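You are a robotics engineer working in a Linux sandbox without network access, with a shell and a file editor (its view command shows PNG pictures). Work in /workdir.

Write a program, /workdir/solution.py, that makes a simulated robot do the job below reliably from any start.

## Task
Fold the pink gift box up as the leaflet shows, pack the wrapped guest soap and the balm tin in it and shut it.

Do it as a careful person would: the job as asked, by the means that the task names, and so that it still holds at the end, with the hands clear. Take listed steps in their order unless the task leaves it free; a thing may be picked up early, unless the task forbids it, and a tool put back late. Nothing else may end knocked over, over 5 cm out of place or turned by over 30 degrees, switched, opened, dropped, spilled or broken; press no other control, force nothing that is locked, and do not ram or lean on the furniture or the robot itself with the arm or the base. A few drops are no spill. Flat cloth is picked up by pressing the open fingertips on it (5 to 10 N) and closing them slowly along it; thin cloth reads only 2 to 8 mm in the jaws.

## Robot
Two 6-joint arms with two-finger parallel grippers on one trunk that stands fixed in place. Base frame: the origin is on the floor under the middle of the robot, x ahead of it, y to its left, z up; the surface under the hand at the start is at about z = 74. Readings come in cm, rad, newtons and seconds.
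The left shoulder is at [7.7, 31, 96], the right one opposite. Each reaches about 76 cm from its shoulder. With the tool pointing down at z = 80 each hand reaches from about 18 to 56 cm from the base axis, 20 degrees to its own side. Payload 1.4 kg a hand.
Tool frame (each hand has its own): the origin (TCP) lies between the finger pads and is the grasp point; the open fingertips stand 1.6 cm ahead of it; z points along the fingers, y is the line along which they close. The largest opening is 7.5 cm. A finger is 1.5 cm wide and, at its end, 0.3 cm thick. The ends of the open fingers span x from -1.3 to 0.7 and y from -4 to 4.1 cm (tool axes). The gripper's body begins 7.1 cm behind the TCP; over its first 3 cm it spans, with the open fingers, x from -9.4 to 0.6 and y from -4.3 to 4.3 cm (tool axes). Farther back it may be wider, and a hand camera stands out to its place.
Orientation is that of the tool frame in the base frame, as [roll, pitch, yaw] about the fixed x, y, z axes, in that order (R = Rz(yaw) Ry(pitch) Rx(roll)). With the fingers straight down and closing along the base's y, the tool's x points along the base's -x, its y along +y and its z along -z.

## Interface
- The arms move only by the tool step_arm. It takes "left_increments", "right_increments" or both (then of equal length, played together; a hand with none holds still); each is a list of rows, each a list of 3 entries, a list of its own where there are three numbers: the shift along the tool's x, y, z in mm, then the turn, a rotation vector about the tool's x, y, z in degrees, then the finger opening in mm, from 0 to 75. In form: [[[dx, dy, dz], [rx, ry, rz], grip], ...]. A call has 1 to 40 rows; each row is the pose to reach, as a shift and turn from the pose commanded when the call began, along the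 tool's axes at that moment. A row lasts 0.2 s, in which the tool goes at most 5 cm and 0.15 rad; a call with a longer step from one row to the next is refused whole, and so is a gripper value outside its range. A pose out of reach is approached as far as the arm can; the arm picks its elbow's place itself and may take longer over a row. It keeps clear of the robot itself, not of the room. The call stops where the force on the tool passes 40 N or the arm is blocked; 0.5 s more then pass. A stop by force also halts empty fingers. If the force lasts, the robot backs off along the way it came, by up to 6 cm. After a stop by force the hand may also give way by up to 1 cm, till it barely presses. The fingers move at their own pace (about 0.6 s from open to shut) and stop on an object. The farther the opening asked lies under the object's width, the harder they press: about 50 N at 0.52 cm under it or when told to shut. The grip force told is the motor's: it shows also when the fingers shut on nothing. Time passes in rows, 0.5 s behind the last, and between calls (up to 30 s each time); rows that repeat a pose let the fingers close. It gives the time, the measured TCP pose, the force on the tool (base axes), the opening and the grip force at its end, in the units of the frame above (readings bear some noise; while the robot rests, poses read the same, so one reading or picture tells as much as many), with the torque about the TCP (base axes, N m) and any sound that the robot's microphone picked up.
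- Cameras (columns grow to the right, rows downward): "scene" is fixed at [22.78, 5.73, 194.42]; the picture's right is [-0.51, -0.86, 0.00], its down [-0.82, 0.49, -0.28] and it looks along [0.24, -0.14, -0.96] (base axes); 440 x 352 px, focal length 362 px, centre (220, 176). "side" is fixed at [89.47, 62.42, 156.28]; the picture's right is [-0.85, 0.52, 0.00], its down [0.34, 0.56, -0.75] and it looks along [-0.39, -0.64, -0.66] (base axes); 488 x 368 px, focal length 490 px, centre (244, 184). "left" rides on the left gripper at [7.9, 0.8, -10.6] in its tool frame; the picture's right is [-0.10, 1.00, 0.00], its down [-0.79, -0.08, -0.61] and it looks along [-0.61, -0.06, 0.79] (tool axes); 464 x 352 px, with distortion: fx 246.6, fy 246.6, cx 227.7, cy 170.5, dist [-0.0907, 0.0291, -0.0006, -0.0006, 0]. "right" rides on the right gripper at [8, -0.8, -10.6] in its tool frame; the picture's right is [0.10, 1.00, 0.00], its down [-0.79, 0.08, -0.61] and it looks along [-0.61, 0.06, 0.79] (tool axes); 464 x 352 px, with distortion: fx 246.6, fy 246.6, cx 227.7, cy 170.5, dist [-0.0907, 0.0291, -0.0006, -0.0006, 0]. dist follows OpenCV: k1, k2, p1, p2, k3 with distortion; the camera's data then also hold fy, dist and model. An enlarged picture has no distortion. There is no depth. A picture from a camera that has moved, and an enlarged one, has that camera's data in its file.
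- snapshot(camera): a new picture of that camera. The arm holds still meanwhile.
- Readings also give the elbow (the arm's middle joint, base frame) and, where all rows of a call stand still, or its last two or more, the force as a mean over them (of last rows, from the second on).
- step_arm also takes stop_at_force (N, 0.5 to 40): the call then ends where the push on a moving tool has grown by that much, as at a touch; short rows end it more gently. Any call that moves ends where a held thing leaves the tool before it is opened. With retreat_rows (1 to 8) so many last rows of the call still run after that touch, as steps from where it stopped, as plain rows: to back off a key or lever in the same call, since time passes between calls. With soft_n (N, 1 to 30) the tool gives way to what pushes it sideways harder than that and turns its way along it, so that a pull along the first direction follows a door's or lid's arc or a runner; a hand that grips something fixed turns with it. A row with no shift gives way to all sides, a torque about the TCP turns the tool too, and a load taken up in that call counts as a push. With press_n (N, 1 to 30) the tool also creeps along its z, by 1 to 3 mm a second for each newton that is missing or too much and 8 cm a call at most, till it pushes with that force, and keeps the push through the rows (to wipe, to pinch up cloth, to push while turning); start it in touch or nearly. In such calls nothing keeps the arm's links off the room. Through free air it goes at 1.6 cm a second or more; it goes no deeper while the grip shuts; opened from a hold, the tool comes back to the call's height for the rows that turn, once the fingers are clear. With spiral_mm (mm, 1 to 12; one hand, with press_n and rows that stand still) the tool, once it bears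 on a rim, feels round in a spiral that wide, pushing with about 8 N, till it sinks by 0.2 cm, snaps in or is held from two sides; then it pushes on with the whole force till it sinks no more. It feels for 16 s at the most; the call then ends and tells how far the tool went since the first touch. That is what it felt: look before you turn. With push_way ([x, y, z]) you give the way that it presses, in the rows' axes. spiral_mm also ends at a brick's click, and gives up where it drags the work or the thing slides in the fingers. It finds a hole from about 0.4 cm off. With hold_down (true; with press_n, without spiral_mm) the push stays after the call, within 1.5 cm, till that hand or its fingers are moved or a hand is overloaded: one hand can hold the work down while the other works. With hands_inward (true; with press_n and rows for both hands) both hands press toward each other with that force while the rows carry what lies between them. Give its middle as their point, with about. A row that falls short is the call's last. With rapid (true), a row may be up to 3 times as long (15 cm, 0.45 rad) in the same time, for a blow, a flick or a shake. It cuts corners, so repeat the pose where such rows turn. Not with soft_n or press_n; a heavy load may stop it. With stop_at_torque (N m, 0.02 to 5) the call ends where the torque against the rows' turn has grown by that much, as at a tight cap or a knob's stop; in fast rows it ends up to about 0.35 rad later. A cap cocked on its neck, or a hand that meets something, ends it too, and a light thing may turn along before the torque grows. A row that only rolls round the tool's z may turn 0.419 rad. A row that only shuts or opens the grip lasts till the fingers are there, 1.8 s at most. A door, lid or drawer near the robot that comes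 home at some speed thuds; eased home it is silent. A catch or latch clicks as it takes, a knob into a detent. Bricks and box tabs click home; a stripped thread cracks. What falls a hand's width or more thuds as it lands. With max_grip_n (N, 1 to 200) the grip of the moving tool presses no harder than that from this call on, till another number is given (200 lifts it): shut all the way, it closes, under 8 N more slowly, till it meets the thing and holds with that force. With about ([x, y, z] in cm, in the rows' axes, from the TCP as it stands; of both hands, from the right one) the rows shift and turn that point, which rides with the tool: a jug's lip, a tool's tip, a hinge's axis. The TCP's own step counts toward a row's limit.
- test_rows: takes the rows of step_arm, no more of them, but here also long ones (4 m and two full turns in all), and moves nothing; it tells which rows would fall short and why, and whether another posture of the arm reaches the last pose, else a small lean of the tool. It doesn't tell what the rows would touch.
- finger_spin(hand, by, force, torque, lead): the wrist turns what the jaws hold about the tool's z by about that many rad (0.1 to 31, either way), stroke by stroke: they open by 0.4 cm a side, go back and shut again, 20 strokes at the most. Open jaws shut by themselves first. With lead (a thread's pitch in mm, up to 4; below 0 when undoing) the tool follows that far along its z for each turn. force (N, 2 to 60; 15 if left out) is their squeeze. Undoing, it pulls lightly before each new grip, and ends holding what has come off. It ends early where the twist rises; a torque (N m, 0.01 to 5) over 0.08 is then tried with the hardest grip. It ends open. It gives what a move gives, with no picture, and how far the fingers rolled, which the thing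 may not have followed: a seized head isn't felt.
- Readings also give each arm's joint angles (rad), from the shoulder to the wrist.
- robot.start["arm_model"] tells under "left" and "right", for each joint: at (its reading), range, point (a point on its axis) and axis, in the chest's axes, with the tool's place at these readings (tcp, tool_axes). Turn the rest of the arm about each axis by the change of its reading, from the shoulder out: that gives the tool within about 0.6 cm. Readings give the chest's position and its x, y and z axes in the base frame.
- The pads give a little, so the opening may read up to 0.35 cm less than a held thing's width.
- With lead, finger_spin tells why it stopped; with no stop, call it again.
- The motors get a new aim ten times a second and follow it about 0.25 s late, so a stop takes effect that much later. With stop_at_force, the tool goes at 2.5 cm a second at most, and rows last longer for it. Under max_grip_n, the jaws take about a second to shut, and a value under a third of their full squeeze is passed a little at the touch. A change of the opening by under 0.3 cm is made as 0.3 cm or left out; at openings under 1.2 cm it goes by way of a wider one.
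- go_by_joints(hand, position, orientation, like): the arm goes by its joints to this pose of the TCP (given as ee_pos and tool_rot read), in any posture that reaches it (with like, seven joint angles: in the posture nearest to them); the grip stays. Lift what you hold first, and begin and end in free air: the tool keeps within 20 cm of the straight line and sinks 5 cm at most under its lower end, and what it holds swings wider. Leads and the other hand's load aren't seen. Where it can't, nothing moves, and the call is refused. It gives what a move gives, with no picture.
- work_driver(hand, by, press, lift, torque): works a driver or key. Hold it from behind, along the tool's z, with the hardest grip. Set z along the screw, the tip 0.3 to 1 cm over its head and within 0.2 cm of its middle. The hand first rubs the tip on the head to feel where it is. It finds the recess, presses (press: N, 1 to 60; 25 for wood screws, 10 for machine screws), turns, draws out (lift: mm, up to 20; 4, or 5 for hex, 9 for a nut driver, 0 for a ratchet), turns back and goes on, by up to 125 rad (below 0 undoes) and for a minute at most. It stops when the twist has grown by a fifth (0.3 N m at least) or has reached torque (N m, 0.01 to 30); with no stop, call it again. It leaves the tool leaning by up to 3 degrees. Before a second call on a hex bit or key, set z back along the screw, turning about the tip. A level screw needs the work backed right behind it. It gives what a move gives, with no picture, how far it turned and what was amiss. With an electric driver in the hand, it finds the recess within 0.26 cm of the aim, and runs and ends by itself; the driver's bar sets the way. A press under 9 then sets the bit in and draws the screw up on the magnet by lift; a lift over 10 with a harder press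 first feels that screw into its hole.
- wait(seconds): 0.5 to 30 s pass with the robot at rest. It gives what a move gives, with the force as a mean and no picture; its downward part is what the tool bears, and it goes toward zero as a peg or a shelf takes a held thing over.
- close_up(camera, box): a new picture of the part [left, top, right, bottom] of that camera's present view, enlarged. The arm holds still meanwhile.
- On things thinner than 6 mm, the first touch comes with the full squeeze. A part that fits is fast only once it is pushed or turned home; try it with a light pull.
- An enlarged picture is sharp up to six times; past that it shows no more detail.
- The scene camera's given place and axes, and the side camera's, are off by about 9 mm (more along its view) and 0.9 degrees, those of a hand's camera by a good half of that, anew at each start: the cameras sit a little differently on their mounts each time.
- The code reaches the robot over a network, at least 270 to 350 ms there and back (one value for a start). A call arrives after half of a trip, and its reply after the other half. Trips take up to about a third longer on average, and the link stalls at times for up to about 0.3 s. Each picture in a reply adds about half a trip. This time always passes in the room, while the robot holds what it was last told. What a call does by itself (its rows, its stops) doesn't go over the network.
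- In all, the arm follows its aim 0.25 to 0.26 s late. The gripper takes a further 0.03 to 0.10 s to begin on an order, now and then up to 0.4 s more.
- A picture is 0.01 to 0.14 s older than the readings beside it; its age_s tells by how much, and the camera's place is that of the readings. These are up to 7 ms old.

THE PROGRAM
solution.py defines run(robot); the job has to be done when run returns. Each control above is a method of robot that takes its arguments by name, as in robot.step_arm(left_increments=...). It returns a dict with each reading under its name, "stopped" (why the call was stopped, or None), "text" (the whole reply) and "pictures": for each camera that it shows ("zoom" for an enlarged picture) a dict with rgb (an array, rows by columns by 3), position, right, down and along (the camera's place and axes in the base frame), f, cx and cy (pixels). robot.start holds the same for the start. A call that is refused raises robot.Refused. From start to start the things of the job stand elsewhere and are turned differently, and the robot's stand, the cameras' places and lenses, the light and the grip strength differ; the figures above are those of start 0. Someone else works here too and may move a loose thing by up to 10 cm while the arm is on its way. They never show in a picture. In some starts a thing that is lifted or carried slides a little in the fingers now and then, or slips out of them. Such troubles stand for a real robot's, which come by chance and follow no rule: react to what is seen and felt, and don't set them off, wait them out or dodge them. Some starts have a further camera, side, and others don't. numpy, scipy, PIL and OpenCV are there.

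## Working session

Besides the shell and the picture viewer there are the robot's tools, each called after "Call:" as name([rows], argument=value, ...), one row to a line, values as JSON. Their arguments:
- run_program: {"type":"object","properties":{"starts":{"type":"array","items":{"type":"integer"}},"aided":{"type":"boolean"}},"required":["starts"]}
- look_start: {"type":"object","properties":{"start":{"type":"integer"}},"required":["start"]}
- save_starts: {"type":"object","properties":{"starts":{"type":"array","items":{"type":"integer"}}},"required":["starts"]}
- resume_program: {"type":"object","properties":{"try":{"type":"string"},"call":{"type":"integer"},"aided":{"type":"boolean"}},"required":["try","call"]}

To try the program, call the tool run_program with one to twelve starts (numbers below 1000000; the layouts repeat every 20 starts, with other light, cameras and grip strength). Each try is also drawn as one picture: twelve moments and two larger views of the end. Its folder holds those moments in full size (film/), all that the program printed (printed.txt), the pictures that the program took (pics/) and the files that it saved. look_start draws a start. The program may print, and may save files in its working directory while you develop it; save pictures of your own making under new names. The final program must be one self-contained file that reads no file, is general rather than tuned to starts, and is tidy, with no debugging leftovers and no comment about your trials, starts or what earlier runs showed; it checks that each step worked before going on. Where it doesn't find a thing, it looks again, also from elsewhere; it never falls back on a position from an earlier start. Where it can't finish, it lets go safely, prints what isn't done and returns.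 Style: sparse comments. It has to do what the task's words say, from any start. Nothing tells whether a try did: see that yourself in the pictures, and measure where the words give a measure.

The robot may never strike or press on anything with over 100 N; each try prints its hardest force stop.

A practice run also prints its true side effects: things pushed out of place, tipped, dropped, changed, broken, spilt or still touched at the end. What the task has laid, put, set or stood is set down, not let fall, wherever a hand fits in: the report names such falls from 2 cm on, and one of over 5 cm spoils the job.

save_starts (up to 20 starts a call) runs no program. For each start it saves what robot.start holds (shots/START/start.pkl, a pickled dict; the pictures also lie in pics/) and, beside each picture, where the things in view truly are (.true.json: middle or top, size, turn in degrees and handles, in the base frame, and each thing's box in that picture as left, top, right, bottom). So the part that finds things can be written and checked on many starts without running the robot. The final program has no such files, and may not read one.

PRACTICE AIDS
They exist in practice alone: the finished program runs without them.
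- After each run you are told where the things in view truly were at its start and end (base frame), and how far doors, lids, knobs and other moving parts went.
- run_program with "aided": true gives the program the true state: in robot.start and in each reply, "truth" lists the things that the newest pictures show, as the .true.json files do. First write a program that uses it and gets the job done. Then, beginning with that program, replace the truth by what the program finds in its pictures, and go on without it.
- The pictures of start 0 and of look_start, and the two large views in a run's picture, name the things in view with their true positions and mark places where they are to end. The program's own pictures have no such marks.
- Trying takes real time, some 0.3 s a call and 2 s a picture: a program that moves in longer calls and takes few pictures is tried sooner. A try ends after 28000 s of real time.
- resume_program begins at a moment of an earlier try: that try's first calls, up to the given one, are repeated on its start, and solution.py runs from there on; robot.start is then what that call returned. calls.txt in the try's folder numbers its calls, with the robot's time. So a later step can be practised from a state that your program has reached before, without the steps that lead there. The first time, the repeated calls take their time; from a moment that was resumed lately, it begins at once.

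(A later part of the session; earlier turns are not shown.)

View /workdir/v/a.png

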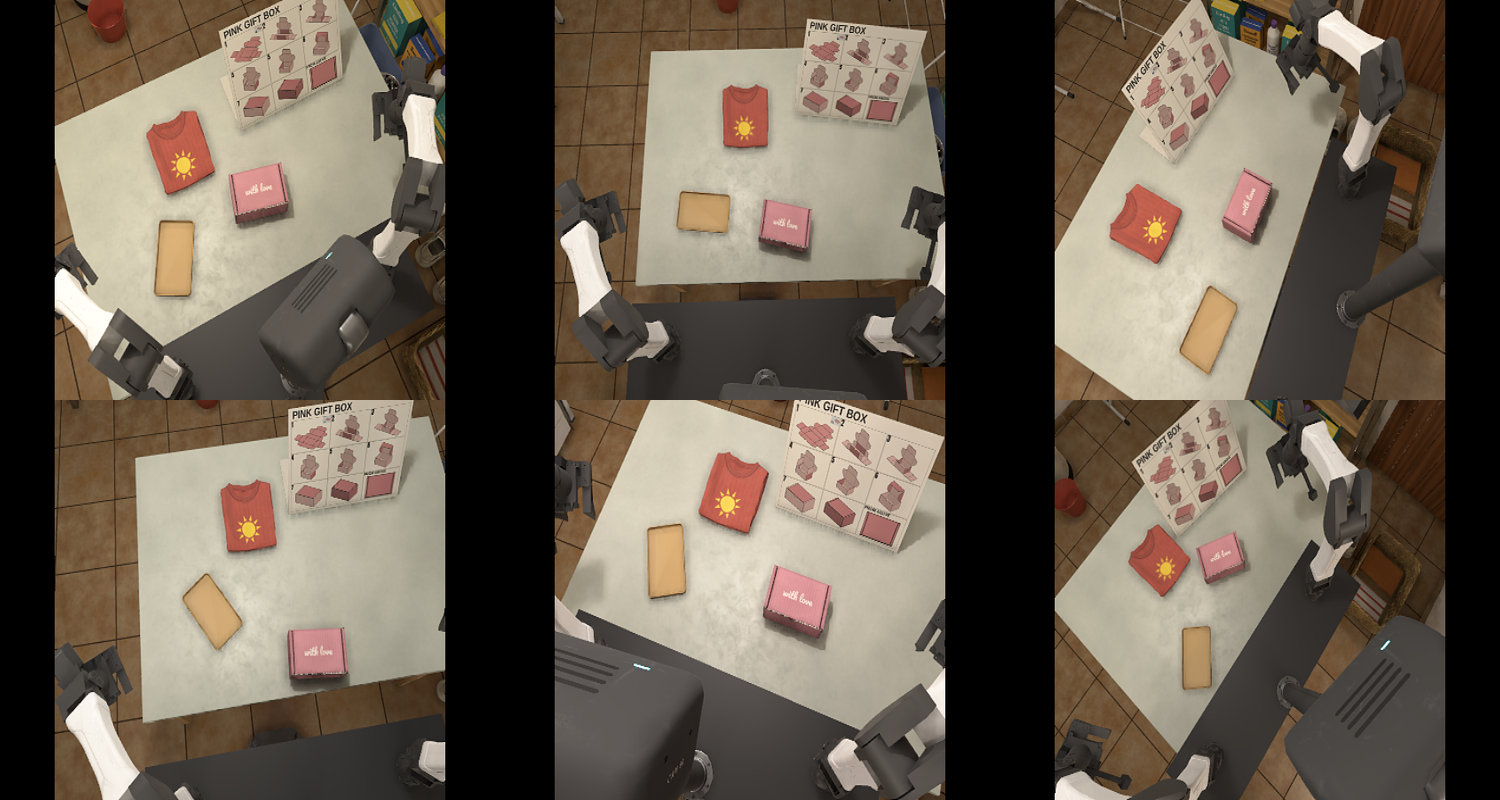

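Call:
run_program(starts=[228,229,230,231,232,233])

```text
start 228: the program ran to its end; ended at 2052 s after 927 calls; force stops 1, the hardest at 40 N; side effects: none; picture: runs/109_start228/film.png
truly, at the start (base frame, cm): pink gift box middle [27.4, 1.2, 74.1], turned -73.0 degrees; wrapped guest soap middle [36.4, 33.0, 75.4], turned -36.0 degrees; pink gift box inside top [27.8, 1.3, 74.3], turned -73.0 degrees; balm tin middle [44.0, 27.5, 75.3], turned -36.0 degrees; pink gift box left inner wall middle [21.8, 20.1, 74.1], turned to 0.0 degrees (shut 90.0, open 0.0); bamboo tray middle [39.8, 30.5, 74.6], turned -36.0 degrees; pink gift box left back ear middle [32.8, 14.3, 74.1], turned to 0.0 degrees (shut 90.0, open 0.0); pink gift box left wall top middle [22.8, 16.5, 74.1], turned to 0.0 degrees (shut 90.0, open 0.0); pink gift box left outer wall middle [23.9, 13.0, 74.1], turned to -0.0 degrees (shut 90.0, open 0.0); pink gift box left lid wing middle [41.6, 16.2, 74.1], turned to 0.0 degrees (shut 90.0, open 0.0); pink gift box right inner wall middle [33.0, -17.6, 74.1], turned to 0.0 degrees (shut 90.0, open 0.0); pink gift box left front ear middle [15.7, 9.2, 74.1], turned to -0.0 degrees (shut 90.0, open 0.0); pink gift box back wall middle [36.1, 3.8, 74.1], turned to -0.0 degrees (shut 90.0, open 0.0); pink gift box lid middle [44.6, 6.4, 74.1], turned to -0.0 degrees (shut 90.0, open 0.0); pink gift box right wall top middle [32.0, -14.1, 74.1], turned to 0.0 degrees (shut 90.0, open 0.0); pink gift box tuck flap middle [52.7, 8.8, 74.1], turned to -0.0 degrees (shut 90.0, open 0.0)
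truly, at the end (base frame, cm): pink gift box middle [37.7, -17.4, 74.1], turned -92.0 degrees; wrapped guest soap middle [37.2, -14.6, 75.3], turned -2.0 degrees; balm tin middle [37.8, -21.3, 75.2], turned -98.0 degrees; pink gift box right wall top middle [37.3, -26.0, 80.9], turned to 90.5 degrees (shut 90.0, open 0.0); pink gift box right outer wall middle [37.3, -26.3, 77.6], turned to 89.6 degrees (shut 90.0, open 0.0); pink gift box right front ear middle [34.1, -25.8, 77.4], turned to 89.5 degrees (shut 90.0, open 0.0); bamboo tray middle [39.8, 30.5, 74.6], turned -36.0 degrees; pink gift box right lid wing middle [37.5, -25.2, 78.2], turned to 89.1 degrees (shut 90.0, open 0.0); pink gift box right inner wall middle [37.3, -25.6, 77.6], turned to 88.9 degrees (shut 90.0, open 0.0); pink gift box right back ear middle [40.4, -26.1, 77.4], turned to 89.5 degrees (shut 90.0, open 0.0); pink gift box lid middle [37.7, -17.4, 80.7], turned to 91.5 degrees (shut 90.0, open 0.0); pink gift box front wall middle [32.0, -17.2, 77.5], turned to 89.3 degrees (shut 90.0, open 0.0); pink gift box tuck flap middle [32.3, -17.2, 77.4], turned to 88.1 degrees (shut 90.0, open 0.0); pink gift box back wall middle [43.2, -17.7, 77.6], turned to 90.9 degrees (shut 90.0, open 0.0); pink gift box left wall top middle [38.0, -8.9, 81.0], turned to 88.2 degrees (shut 90.0, open 0.0); pink gift box left lid wing middle [38.1, -9.7, 78.2], turned to 89.1 degrees (shut 90.0, open 0.0)
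truly, parts that move: pink gift box left inner wall turns from 90 (shut) to 0 (open) degrees: 0 at the start, -13.9 to 107.5 on the way, 91.2 at the end; pink gift box left back ear turns from 90 (shut) to 0 (open) degrees: 0 at the start, -57.7 to 172 on the way, 89.5 at the end; pink gift box left wall top turns from 90 (shut) to 0 (open) degrees: 0 at the start, -12.4 to 98.9 on the way, 88.2 at the end; pink gift box left outer wall turns from 90 (shut) to 0 (open) degrees: -0 at the start, -0 to 93.1 on the way, 89.6 at the end; pink gift box left lid wing turns from 90 (shut) to 0 (open) degrees: 0 at the start, 0 to 157.1 on the way, 89.1 at the end; pink gift box right inner wall turns from 90 (shut) to 0 (open) degrees: 0 at the start, -0.1 to 107.2 on the way, 88.9 at the end; pink gift box left front ear turns from 90 (shut) to 0 (open) degrees: -0 at the start, -15.1 to 171.1 on the way, 89.5 at the end; pink gift box back wall turns from 90 (shut) to 0 (open) degrees: -0 at the start, -0 to 155.3 on the way, 90.9 at the end
The box is folded, packed and shut.

start 229: the program ran to its end; ended at 2120 s after 965 calls; force stops 1, the hardest at 40 N; side effects: none; picture: runs/109_start229/film.png
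truly, at the start (base frame, cm): pink gift box middle [28.6, -15.4, 74.1], turned -91.0 degrees; wrapped guest soap middle [29.9, 18.9, 75.4], turned 57.0 degrees; pink gift box inside top [29.0, -15.4, 74.3], turned -91.0 degrees; balm tin middle [35.0, 26.7, 75.3], turned 57.0 degrees; pink gift box back wall middle [37.7, -15.6, 74.1], turned to -0.0 degrees (shut 90.0, open 0.0); pink gift box left outer wall middle [28.9, -3.1, 74.1], turned to -0.0 degrees (shut 90.0, open 0.0); pink gift box left back ear middle [37.8, -4.6, 74.1], turned to 0.0 degrees (shut 90.0, open 0.0); pink gift box left wall top middle [29.0, 0.6, 74.1], turned to 0.0 degrees (shut 90.0, open 0.0); bamboo tray middle [32.2, 22.4, 74.6], turned 57.0 degrees; pink gift box front wall middle [19.6, -15.2, 74.1], turned to 0.0 degrees (shut 90.0, open 0.0); pink gift box left front ear middle [19.9, -4.2, 74.1], turned to -0.0 degrees (shut 90.0, open 0.0); pink gift box left inner wall middle [29.1, 4.3, 74.1], turned to 0.0 degrees (shut 90.0, open 0.0); pink gift box lid middle [46.5, -15.8, 74.1], turned to -0.0 degrees (shut 90.0, open 0.0); pink gift box left lid wing middle [46.8, -5.6, 74.1], turned to 0.0 degrees (shut 90.0, open 0.0); pink gift box right back ear middle [37.2, -26.6, 74.1], turned to 0.0 degrees (shut 90.0, open 0.0); pink gift box right outer wall middle [28.3, -27.6, 74.1], turned to -0.0 degrees (shut 90.0, open 0.0)
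truly, at the end (base frame, cm): pink gift box middle [36.2, -11.9, 74.1], turned -102.0 degrees; wrapped guest soap middle [36.5, -8.8, 75.3], turned -10.0 degrees; pink gift box inside top [36.6, -12.0, 74.3], turned -102.0 degrees; balm tin middle [35.0, -15.8, 75.2], turned -14.0 degrees; pink gift box right wall top middle [34.4, -20.3, 81.0], turned to 90.1 degrees (shut 90.0, open 0.0); bamboo tray middle [32.2, 22.4, 74.6], turned 57.0 degrees; pink gift box right outer wall middle [34.4, -20.6, 77.6], turned to 89.6 degrees (shut 90.0, open 0.0); pink gift box right back ear middle [37.4, -20.9, 77.4], turned to 89.5 degrees (shut 90.0, open 0.0); pink gift box right inner wall middle [34.5, -19.9, 77.6], turned to 89.3 degrees (shut 90.0, open 0.0); pink gift box right lid wing middle [34.7, -19.5, 78.2], turned to 89.1 degrees (shut 90.0, open 0.0); pink gift box right front ear middle [31.3, -19.6, 77.4], turned to 89.5 degrees (shut 90.0, open 0.0); pink gift box lid middle [36.2, -12.0, 80.7], turned to 91.4 degrees (shut 90.0, open 0.0); gift box leaflet middle [70.2, -43.2, 87.3], turned -94.0 degrees; pink gift box back wall middle [41.7, -13.1, 77.6], turned to 91.0 degrees (shut 90.0, open 0.0); pink gift box tuck flap middle [30.9, -10.8, 77.4], turned to 88.2 degrees (shut 90.0, open 0.0); pink gift box front wall middle [30.6, -10.8, 77.5], turned to 89.3 degrees (shut 90.0, open 0.0)
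truly, parts that move: pink gift box back wall turns from 90 (shut) to 0 (open) degrees: -0 at the start, -0 to 155.8 on the way, 91 at the end; pink gift box left outer wall turns from 90 (shut) to 0 (open) degrees: -0 at the start, -0 to 90.8 on the way, 89.6 at the end; pink gift box left back ear turns from 90 (shut) to 0 (open) degrees: 0 at the start, -58.6 to 172 on the way, 89.5 at the end; pink gift box left wall top turns from 90 (shut) to 0 (open) degrees: 0 at the start, -0.1 to 99.2 on the way, 88.2 at the end; pink gift box front wall turns from 90 (shut) to 0 (open) degrees: 0 at the start, 0 to 143.9 on the way, 89.3 at the end; pink gift box left front ear turns from 90 (shut) to 0 (open) degrees: -0 at the start, -16.5 to 169.6 on the way, 89.5 at the end; pink gift box left inner wall turns from 90 (shut) to 0 (open) degrees: 0 at the start, 0 to 110.4 on the way, 91.2 at the end; pink gift box lid turns from 90 (shut) to 0 (open) degrees: -0 at the start, -24.4 to 91.4 on the way, 91.4 at the end
The box is folded, packed and shut.

start 230: the program ran to its end; ended at 2058 s after 965 calls; force stops 0; side effects: none; picture: runs/109_start230/film.png
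truly, at the start (base frame, cm): pink gift box middle [29.1, -4.0, 74.1], turned -59.0 degrees; wrapped guest soap middle [40.5, 30.2, 75.4], turned -27.0 degrees; pink gift box inside top [29.5, -3.8, 74.3], turned -59.0 degrees; balm tin middle [48.9, 25.8, 75.3], turned -27.0 degrees; bamboo tray middle [44.3, 28.2, 74.6], turned -27.0 degrees; pink gift box front wall middle [21.4, -8.6, 74.1], turned to 0.0 degrees (shut 90.0, open 0.0); pink gift box left lid wing middle [39.3, 13.9, 74.1], turned to 0.0 degrees (shut 90.0, open 0.0); pink gift box right front ear middle [27.1, -18.0, 74.1], turned to -0.0 degrees (shut 90.0, open 0.0); pink gift box right outer wall middle [35.4, -14.5, 74.1], turned to -0.0 degrees (shut 90.0, open 0.0); pink gift box back wall middle [36.9, 0.6, 74.1], turned to -0.0 degrees (shut 90.0, open 0.0); pink gift box left back ear middle [31.2, 10.0, 74.1], turned to 0.0 degrees (shut 90.0, open 0.0); pink gift box left front ear middle [15.9, 0.9, 74.1], turned to -0.0 degrees (shut 90.0, open 0.0); pink gift box left outer wall middle [22.9, 6.5, 74.1], turned to -0.0 degrees (shut 90.0, open 0.0); pink gift box right wall top middle [37.3, -17.7, 74.1], turned to 0.0 degrees (shut 90.0, open 0.0); pink gift box right back ear middle [42.4, -8.9, 74.1], turned to 0.0 degrees (shut 90.0, open 0.0); pink gift box left wall top middle [21.0, 9.7, 74.1], turned to -0.0 degrees (shut 90.0, open 0.0)
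truly, at the end (base frame, cm): pink gift box middle [42.0, -9.0, 74.1], turned -102.0 degrees; wrapped guest soap middle [42.1, -5.8, 75.3], turned -14.0 degrees; pink gift box inside top [42.4, -9.1, 74.3], turned -102.0 degrees; balm tin middle [41.0, -12.6, 75.2], turned -78.0 degrees; bamboo tray middle [44.3, 28.2, 74.6], turned -27.0 degrees; pink gift box right wall top middle [40.3, -17.3, 81.0], turned to 89.8 degrees (shut 90.0, open 0.0); pink gift box right outer wall middle [40.3, -17.7, 77.6], turned to 89.6 degrees (shut 90.0, open 0.0); pink gift box right front ear middle [37.2, -16.7, 77.4], turned to 89.5 degrees (shut 90.0, open 0.0); pink gift box right inner wall middle [40.4, -17.0, 77.6], turned to 89.6 degrees (shut 90.0, open 0.0); pink gift box right back ear middle [43.3, -17.9, 77.4], turned to 89.5 degrees (shut 90.0, open 0.0); pink gift box right lid wing middle [40.6, -16.6, 78.2], turned to 89.1 degrees (shut 90.0, open 0.0); pink gift box lid middle [42.1, -9.0, 80.7], turned to 91.5 degrees (shut 90.0, open 0.0); pink gift box front wall middle [36.4, -7.8, 77.5], turned to 89.3 degrees (shut 90.0, open 0.0); pink gift box tuck flap middle [36.8, -7.9, 77.4], turned to 88.1 degrees (shut 90.0, open 0.0); pink gift box back wall middle [47.5, -10.1, 77.6], turned to 90.9 degrees (shut 90.0, open 0.0)
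truly, parts that move: pink gift box front wall turns from 90 (shut) to 0 (open) degrees: 0 at the start, 0 to 145 on the way, 89.3 at the end; pink gift box left lid wing turns from 90 (shut) to 0 (open) degrees: 0 at the start, 0 to 167.7 on the way, 89.1 at the end; pink gift box right front ear turns from 90 (shut) to 0 (open) degrees: -0 at the start, -18.7 to 164.1 on the way, 89.5 at the end; pink gift box right outer wall turns from 90 (shut) to 0 (open) degrees: -0 at the start, -0 to 90.4 on the way, 89.6 at the end; pink gift box back wall turns from 90 (shut) to 0 (open) degrees: -0 at the start, -0 to 154.1 on the way, 90.9 at the end; pink gift box left back ear turns from 90 (shut) to 0 (open) degrees: 0 at the start, -52 to 172 on the way, 89.5 at the end; pink gift box left front ear turns from 90 (shut) to 0 (open) degrees: -0 at the start, -18.7 to 170.7 on the way, 89.5 at the end; pink gift box left outer wall turns from 90 (shut) to 0 (open) degrees: -0 at the start, -0 to 93.4 on the way, 89.6 at the end
The box is folded, packed and shut.

start 231: the program ran to its end; ended at 2054 s after 931 calls; force stops 0; side effects: none; picture: runs/109_start231/film.png
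truly, at the start (base frame, cm): pink gift box middle [37.7, -10.4, 74.1], turned -68.0 degrees; wrapped guest soap middle [32.4, 24.3, 75.4], turned 92.0 degrees; pink gift box inside top [38.0, -10.2, 74.3], turned -68.0 degrees; balm tin middle [32.1, 33.7, 75.3], turned 92.0 degrees; bamboo tray middle [32.3, 28.5, 74.6], turned 92.0 degrees; pink gift box front wall middle [29.3, -13.7, 74.1], turned to 0.0 degrees (shut 90.0, open 0.0); pink gift box left inner wall middle [30.4, 7.9, 74.1], turned to 0.0 degrees (shut 90.0, open 0.0); pink gift box left front ear middle [25.3, -3.4, 74.1], turned to -0.0 degrees (shut 90.0, open 0.0); pink gift box left outer wall middle [33.1, 1.0, 74.1], turned to -0.0 degrees (shut 90.0, open 0.0); pink gift box left wall top middle [31.8, 4.5, 74.1], turned to 0.0 degrees (shut 90.0, open 0.0); pink gift box right front ear middle [33.4, -23.9, 74.1], turned to -0.0 degrees (shut 90.0, open 0.0); pink gift box back wall middle [46.1, -7.0, 74.1], turned to -0.0 degrees (shut 90.0, open 0.0); pink gift box right outer wall middle [42.2, -21.8, 74.1], turned to -0.0 degrees (shut 90.0, open 0.0); pink gift box left back ear middle [41.9, 3.1, 74.1], turned to 0.0 degrees (shut 90.0, open 0.0); pink gift box right wall top middle [43.6, -25.2, 74.1], turned to 0.0 degrees (shut 90.0, open 0.0); pink gift box right back ear middle [50.0, -17.3, 74.1], turned to 0.0 degrees (shut 90.0, open 0.0)
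truly, at the end (base frame, cm): pink gift box middle [39.6, -13.8, 74.1], turned -100.0 degrees; wrapped guest soap middle [39.9, -11.2, 75.3], turned 79.0 degrees; pink gift box inside top [40.0, -13.9, 74.3], turned -100.0 degrees; balm tin middle [38.7, -17.8, 75.2], turned -18.0 degrees; bamboo tray middle [32.3, 28.5, 74.6], turned 92.0 degrees; pink gift box right wall top middle [38.2, -22.2, 81.0], turned to 90.3 degrees (shut 90.0, open 0.0); pink gift box right outer wall middle [38.1, -22.5, 77.6], turned to 89.6 degrees (shut 90.0, open 0.0); pink gift box right front ear middle [35.0, -21.6, 77.4], turned to 89.5 degrees (shut 90.0, open 0.0); pink gift box right inner wall middle [38.2, -21.8, 77.6], turned to 89.0 degrees (shut 90.0, open 0.0); pink gift box right lid wing middle [38.4, -21.4, 78.2], turned to 89.1 degrees (shut 90.0, open 0.0); pink gift box right back ear middle [41.2, -22.7, 77.4], turned to 89.5 degrees (shut 90.0, open 0.0); pink gift box lid middle [39.6, -13.8, 80.7], turned to 91.5 degrees (shut 90.0, open 0.0); pink gift box front wall middle [34.0, -12.8, 77.5], turned to 89.4 degrees (shut 90.0, open 0.0); pink gift box tuck flap middle [34.3, -12.9, 77.4], turned to 88.1 degrees (shut 90.0, open 0.0); pink gift box back wall middle [45.1, -14.7, 77.6], turned to 90.9 degrees (shut 90.0, open 0.0)
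truly, parts that move: pink gift box front wall turns from 90 (shut) to 0 (open) degrees: 0 at the start, 0 to 144 on the way, 89.4 at the end; pink gift box left inner wall turns from 90 (shut) to 0 (open) degrees: 0 at the start, 0 to 110.6 on the way, 87.8 at the end; pink gift box left front ear turns from 90 (shut) to 0 (open) degrees: -0 at the start, -17 to 171.6 on the way, 89.5 at the end; pink gift box left outer wall turns from 90 (shut) to 0 (open) degrees: -0 at the start, -0 to 92.9 on the way, 89.6 at the end; pink gift box left wall top turns from 90 (shut) to 0 (open) degrees: 0 at the start, 0 to 99.3 on the way, 91.6 at the end; pink gift box right front ear turns from 90 (shut) to 0 (open) degrees: -0 at the start, -17 to 169.5 on the way, 89.5 at the end; pink gift box back wall turns from 90 (shut) to 0 (open) degrees: -0 at the start, -0 to 153.5 on the way, 90.9 at the end; pink gift box right outer wall turns from 90 (shut) to 0 (open) degrees: -0 at the start, -0 to 90.4 on the way, 89.6 at the end
The box is folded, packed and shut.

start 232: the program ran to its end; ended at 14 s after 13 calls; force stops 0; side effects: none; picture: runs/109_start232/film.png
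truly, at the start (base frame, cm): pink gift box middle [24.0, -5.3, 74.1], turned -121.0 degrees; wrapped guest soap middle [25.5, 30.8, 75.4], turned 6.0 degrees; pink gift box inside top [24.4, -5.5, 74.3], turned -121.0 degrees; balm tin middle [34.9, 31.8, 75.3], turned 6.0 degrees; bamboo tray middle [29.7, 31.3, 74.6], turned 6.0 degrees; pink gift box back wall middle [31.8, -10.0, 74.1], turned to -0.0 degrees (shut 90.0, open 0.0); pink gift box left outer wall middle [30.3, 5.2, 74.1], turned to -0.0 degrees (shut 90.0, open 0.0); pink gift box left back ear middle [37.3, -0.5, 74.1], turned to 0.0 degrees (shut 90.0, open 0.0); pink gift box front wall middle [16.3, -0.6, 74.1], turned to 0.0 degrees (shut 90.0, open 0.0); pink gift box left wall top middle [32.3, 8.4, 74.1], turned to 0.0 degrees (shut 90.0, open 0.0); pink gift box left front ear middle [22.1, 8.7, 74.1], turned to -0.0 degrees (shut 90.0, open 0.0); pink gift box right outer wall middle [17.7, -15.8, 74.1], turned to -0.0 degrees (shut 90.0, open 0.0); pink gift box right back ear middle [26.0, -19.3, 74.1], turned to 0.0 degrees (shut 90.0, open 0.0); pink gift box left inner wall middle [34.2, 11.6, 74.1], turned to 0.0 degrees (shut 90.0, open 0.0); pink gift box lid middle [39.4, -14.5, 74.1], turned to -0.0 degrees (shut 90.0, open 0.0); pink gift box left lid wing middle [44.6, -5.8, 74.1], turned to 0.0 degrees (shut 90.0, open 0.0)
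truly, at the end (base frame, cm): pink gift box middle [24.0, -5.3, 74.1], turned -121.0 degrees; wrapped guest soap middle [25.5, 30.8, 75.4], turned 6.0 degrees; pink gift box inside top [24.4, -5.5, 74.3], turned -121.0 degrees; balm tin middle [34.9, 31.8, 75.3], turned 6.0 degrees; bamboo tray middle [29.7, 31.3, 74.6], turned 6.0 degrees; pink gift box right lid wing middle [34.1, -23.3, 74.1], turned to 0.0 degrees (shut 90.0, open 0.0); pink gift box right back ear middle [26.0, -19.3, 74.1], turned to 0.0 degrees (shut 90.0, open 0.0); pink gift box right inner wall middle [13.9, -22.1, 74.1], turned to 0.0 degrees (shut 90.0, open 0.0); pink gift box tuck flap middle [46.7, -18.9, 74.1], turned to -0.0 degrees (shut 90.0, open 0.0); pink gift box right wall top middle [15.8, -19.0, 74.1], turned to -0.0 degrees (shut 90.0, open 0.0); pink gift box lid middle [39.4, -14.5, 74.1], turned to -0.0 degrees (shut 90.0, open 0.0); pink gift box right outer wall middle [17.7, -15.8, 74.1], turned to -0.0 degrees (shut 90.0, open 0.0); pink gift box left inner wall middle [34.2, 11.6, 74.1], turned to 0.0 degrees (shut 90.0, open 0.0); pink gift box back wall middle [31.8, -10.0, 74.1], turned to -0.0 degrees (shut 90.0, open 0.0)
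truly, parts that move: pink gift box back wall turns from 90 (shut) to 0 (open) degrees: -0 at the start, -0 to -0 on the way, -0 at the end; pink gift box left outer wall turns from 90 (shut) to 0 (open) degrees: -0 at the start, -0 to -0 on the way, -0 at the end; pink gift box left back ear turns from 90 (shut) to 0 (open) degrees: 0 at the start, 0 to 0 on the way, 0 at the end; pink gift box front wall turns from 90 (shut) to 0 (open) degrees: 0 at the start, 0 to 0 on the way, 0 at the end; pink gift box left wall top turns from 90 (shut) to 0 (open) degrees: 0 at the start, 0 to 0 on the way, 0 at the end; pink gift box left front ear turns from 90 (shut) to 0 (open) degrees: -0 at the start, -0 to -0 on the way, -0 at the end; pink gift box right outer wall turns from 90 (shut) to 0 (open) degrees: -0 at the start, -0 to -0 on the way, -0 at the end; pink gift box right back ear turns from 90 (shut) to 0 (open) degrees: 0 at the start, 0 to 0 on the way, 0 at the end
Not done: the flat box was not found. Still to do: everything.

start 233: the program ran to its end; ended at 2570 s after 1120 calls; force stops 0; side effects: none; picture: runs/109_start233/film.png
truly, at the start (base frame, cm): pink gift box middle [33.6, -28.9, 74.1], turned -63.0 degrees; wrapped guest soap middle [36.8, 8.2, 75.4], turned -23.0 degrees; pink gift box inside top [34.0, -28.7, 74.3], turned -63.0 degrees; balm tin middle [45.5, 4.5, 75.3], turned -23.0 degrees; pink gift box front wall middle [25.6, -32.9, 74.1], turned to 0.0 degrees (shut 90.0, open 0.0); pink gift box right front ear middle [30.6, -42.7, 74.1], turned to -0.0 degrees (shut 90.0, open 0.0); pink gift box right outer wall middle [39.1, -39.8, 74.1], turned to -0.0 degrees (shut 90.0, open 0.0); pink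 gift box right wall top middle [40.8, -43.2, 74.1], turned to 0.0 degrees (shut 90.0, open 0.0); pink gift box back wall middle [41.7, -24.8, 74.1], turned to -0.0 degrees (shut 90.0, open 0.0); pink gift box right back ear middle [46.5, -34.7, 74.1], turned to 0.0 degrees (shut 90.0, open 0.0); pink gift box right inner wall middle [42.4, -46.5, 74.1], turned to 0.0 degrees (shut 90.0, open 0.0); pink gift box left front ear middle [20.7, -23.0, 74.1], turned to -0.0 degrees (shut 90.0, open 0.0); pink gift box left outer wall middle [28.1, -17.9, 74.1], turned to -0.0 degrees (shut 90.0, open 0.0); pink gift box left back ear middle [36.6, -15.1, 74.1], turned to 0.0 degrees (shut 90.0, open 0.0); pink gift box left wall top middle [26.4, -14.6, 74.1], turned to -0.0 degrees (shut 90.0, open 0.0); pink gift box lid middle [49.7, -20.8, 74.1], turned to -0.0 degrees (shut 90.0, open 0.0)
truly, at the end (base frame, cm): pink gift box middle [46.6, -15.4, 74.1], turned -76.0 degrees; wrapped guest soap middle [45.6, -12.6, 75.3], turned 13.0 degrees; pink gift box inside top [47.0, -15.3, 74.3], turned -76.0 degrees; balm tin middle [46.9, -19.5, 75.2], turned -12.0 degrees; pink gift box right front ear middle [45.5, -24.4, 77.4], turned to 89.5 degrees (shut 90.0, open 0.0); pink gift box right wall top middle [48.6, -23.7, 81.0], turned to 89.9 degrees (shut 90.0, open 0.0); pink gift box right outer wall middle [48.7, -24.0, 77.6], turned to 89.6 degrees (shut 90.0, open 0.0); pink gift box right inner wall middle [48.5, -23.3, 77.6], turned to 89.5 degrees (shut 90.0, open 0.0); pink gift box right lid wing middle [48.6, -22.9, 78.2], turned to 89.1 degrees (shut 90.0, open 0.0); pink gift box right back ear middle [51.6, -22.9, 77.4], turned to 89.5 degrees (shut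 90.0, open 0.0); pink gift box front wall middle [41.1, -16.7, 77.5], turned to 89.4 degrees (shut 90.0, open 0.0); pink gift box tuck flap middle [41.4, -16.6, 77.4], turned to 88.1 degrees (shut 90.0, open 0.0); pink gift box lid middle [46.6, -15.4, 80.7], turned to 91.5 degrees (shut 90.0, open 0.0); pink gift box back wall middle [52.0, -14.1, 77.6], turned to 90.9 degrees (shut 90.0, open 0.0); pink gift box left front ear middle [41.5, -7.8, 77.4], turned to 89.5 degrees (shut 90.0, open 0.0); pink gift box left wall top middle [44.6, -7.1, 80.9], turned to 91.7 degrees (shut 90.0, open 0.0)
truly, parts that move: pink gift box front wall turns from 90 (shut) to 0 (open) degrees: 0 at the start, 0 to 141.5 on the way, 89.4 at the end; pink gift box right front ear turns from 90 (shut) to 0 (open) degrees: -0 at the start, -8.8 to 162.4 on the way, 89.5 at the end; pink gift box right outer wall turns from 90 (shut) to 0 (open) degrees: -0 at the start, -0 to 90.4 on the way, 89.6 at the end; pink gift box right wall top turns from 90 (shut) to 0 (open) degrees: 0 at the start, -0.1 to 99.6 on the way, 89.9 at the end; pink gift box back wall turns from 90 (shut) to 0 (open) degrees: -0 at the start, -0 to 151 on the way, 90.9 at the end; pink gift box right back ear turns from 90 (shut) to 0 (open) degrees: 0 at the start, -41 to 172 on the way, 89.5 at the end; pink gift box right inner wall turns from 90 (shut) to 0 (open) degrees: 0 at the start, -0.1 to 109.7 on the way, 89.5 at the end; pink gift box left front ear turns from 90 (shut) to 0 (open) degrees: -0 at the start, -8.8 to 169.7 on the way, 89.5 at the end
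The box is folded, packed and shut.
```

```bash
cd /workdir; ls; wc -l src/*; ls runs | tail -20; ls runs/109_start232 runs/109_start232/pics; cat runs/109_start232/calls.txt runs/109_start232/printed.txt
```

```text
__pycache__
box0.py
cal.pkl
ck
dbg.py
dev.py
ed.py
env.py
ex
final_097.py
final_108.py
geo.py
kin0.py
lastp.py
layouts.pkl
lg.py
lib0.py
lint.py
mk.sh
ml.sh
mock.py
mont.py
pics
rect.py
res41.pkl
runs
shots
solution.py
src
src_082
src_086
src_087
src_088
src_091
src_092
src_093
src_097
src_108
src_old_ctx7
start0
t1.py
t10.py
t11.py
t12.py
t13.py
t14.py
t15.py
t16.py
t17.py
t18.py
t19.py
t2.py
t20.py
t21.py
t22.py
t23.py
t24.py
t25.py
t26.py
t27.py
t28.py
t3.py
t30.py
t31.py
t32.py
t33.py
t34.py
t35.py
t36.py
t37.py
t38.py
t4.py
t40.py
t41.py
t42.py
t43.py
t44.py
t45.py
t46.py
t47.py
t48.py
t49.py
t5.py
t50.py
t51.py
t52.py
t53.py
t54.py
t55.py
t56.py
t57.py
t58.py
t59.py
t6.py
t60.py
t61.py
t62.py
t63.py
t64.py
t65.py
t66.py
t67.py
t68.py
t69.py
t7.py
t70.py
t71.py
t72.py
t73.py
t74.py
t75.py
t76.py
t77.py
t78.py
t79.py
t8.py
t80.py
t81.py
t82.py
t83.py
t84.py
t9.py
tq.sh
tr.py
v
vis0.py
    94 src/10_geom.py
   126 src/20_box.py
   296 src/30_vision.py
   204 src/35_track.py
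   196 src/40_arm.py
   249 src/50_rig.py
   205 src/55_plan.py
   401 src/60_moves.py
   368 src/70_job.py
   424 src/80_steps.py
    23 src/90_run.py
  2586 total
100_start217
101_start217
102_start217
103_start217
104_start217
105_start217
106_start217
107_start217
108_start222
108_start224
108_start225
108_start226
108_start227
108_start237
109_start228
109_start229
109_start230
109_start231
109_start232
109_start233
runs/109_start232:
calls.txt
film
film.png
pics
printed.txt
solution.py

runs/109_start232/pics:
000_left.json
000_left.png
000_right.json
000_right.png
000_scene.json
000_scene.png
000_side.json
000_side.png
001_scene.json
001_scene.png
003_scene.json
003_scene.png
004_scene.json
004_scene.png
006_scene.json
006_scene.png
007_scene.json
007_scene.png
009_scene.json
009_scene.png
010_scene.json
010_scene.png
012_scene.json
012_scene.png
013_scene.json
013_scene.png
1 0.2 s snapshot
2 4.2 s step_arm
3 4.5 s snapshot
4 5.4 s snapshot
5 7.0 s step_arm
6 7.3 s snapshot
7 8.1 s snapshot
8 9.7 s step_arm
9 10.0 s snapshot
10 10.7 s snapshot
11 12.3 s step_arm
12 12.6 s snapshot
13 13.4 s snapshot
Not done: the flat box was not found. Still to do: everything.
```

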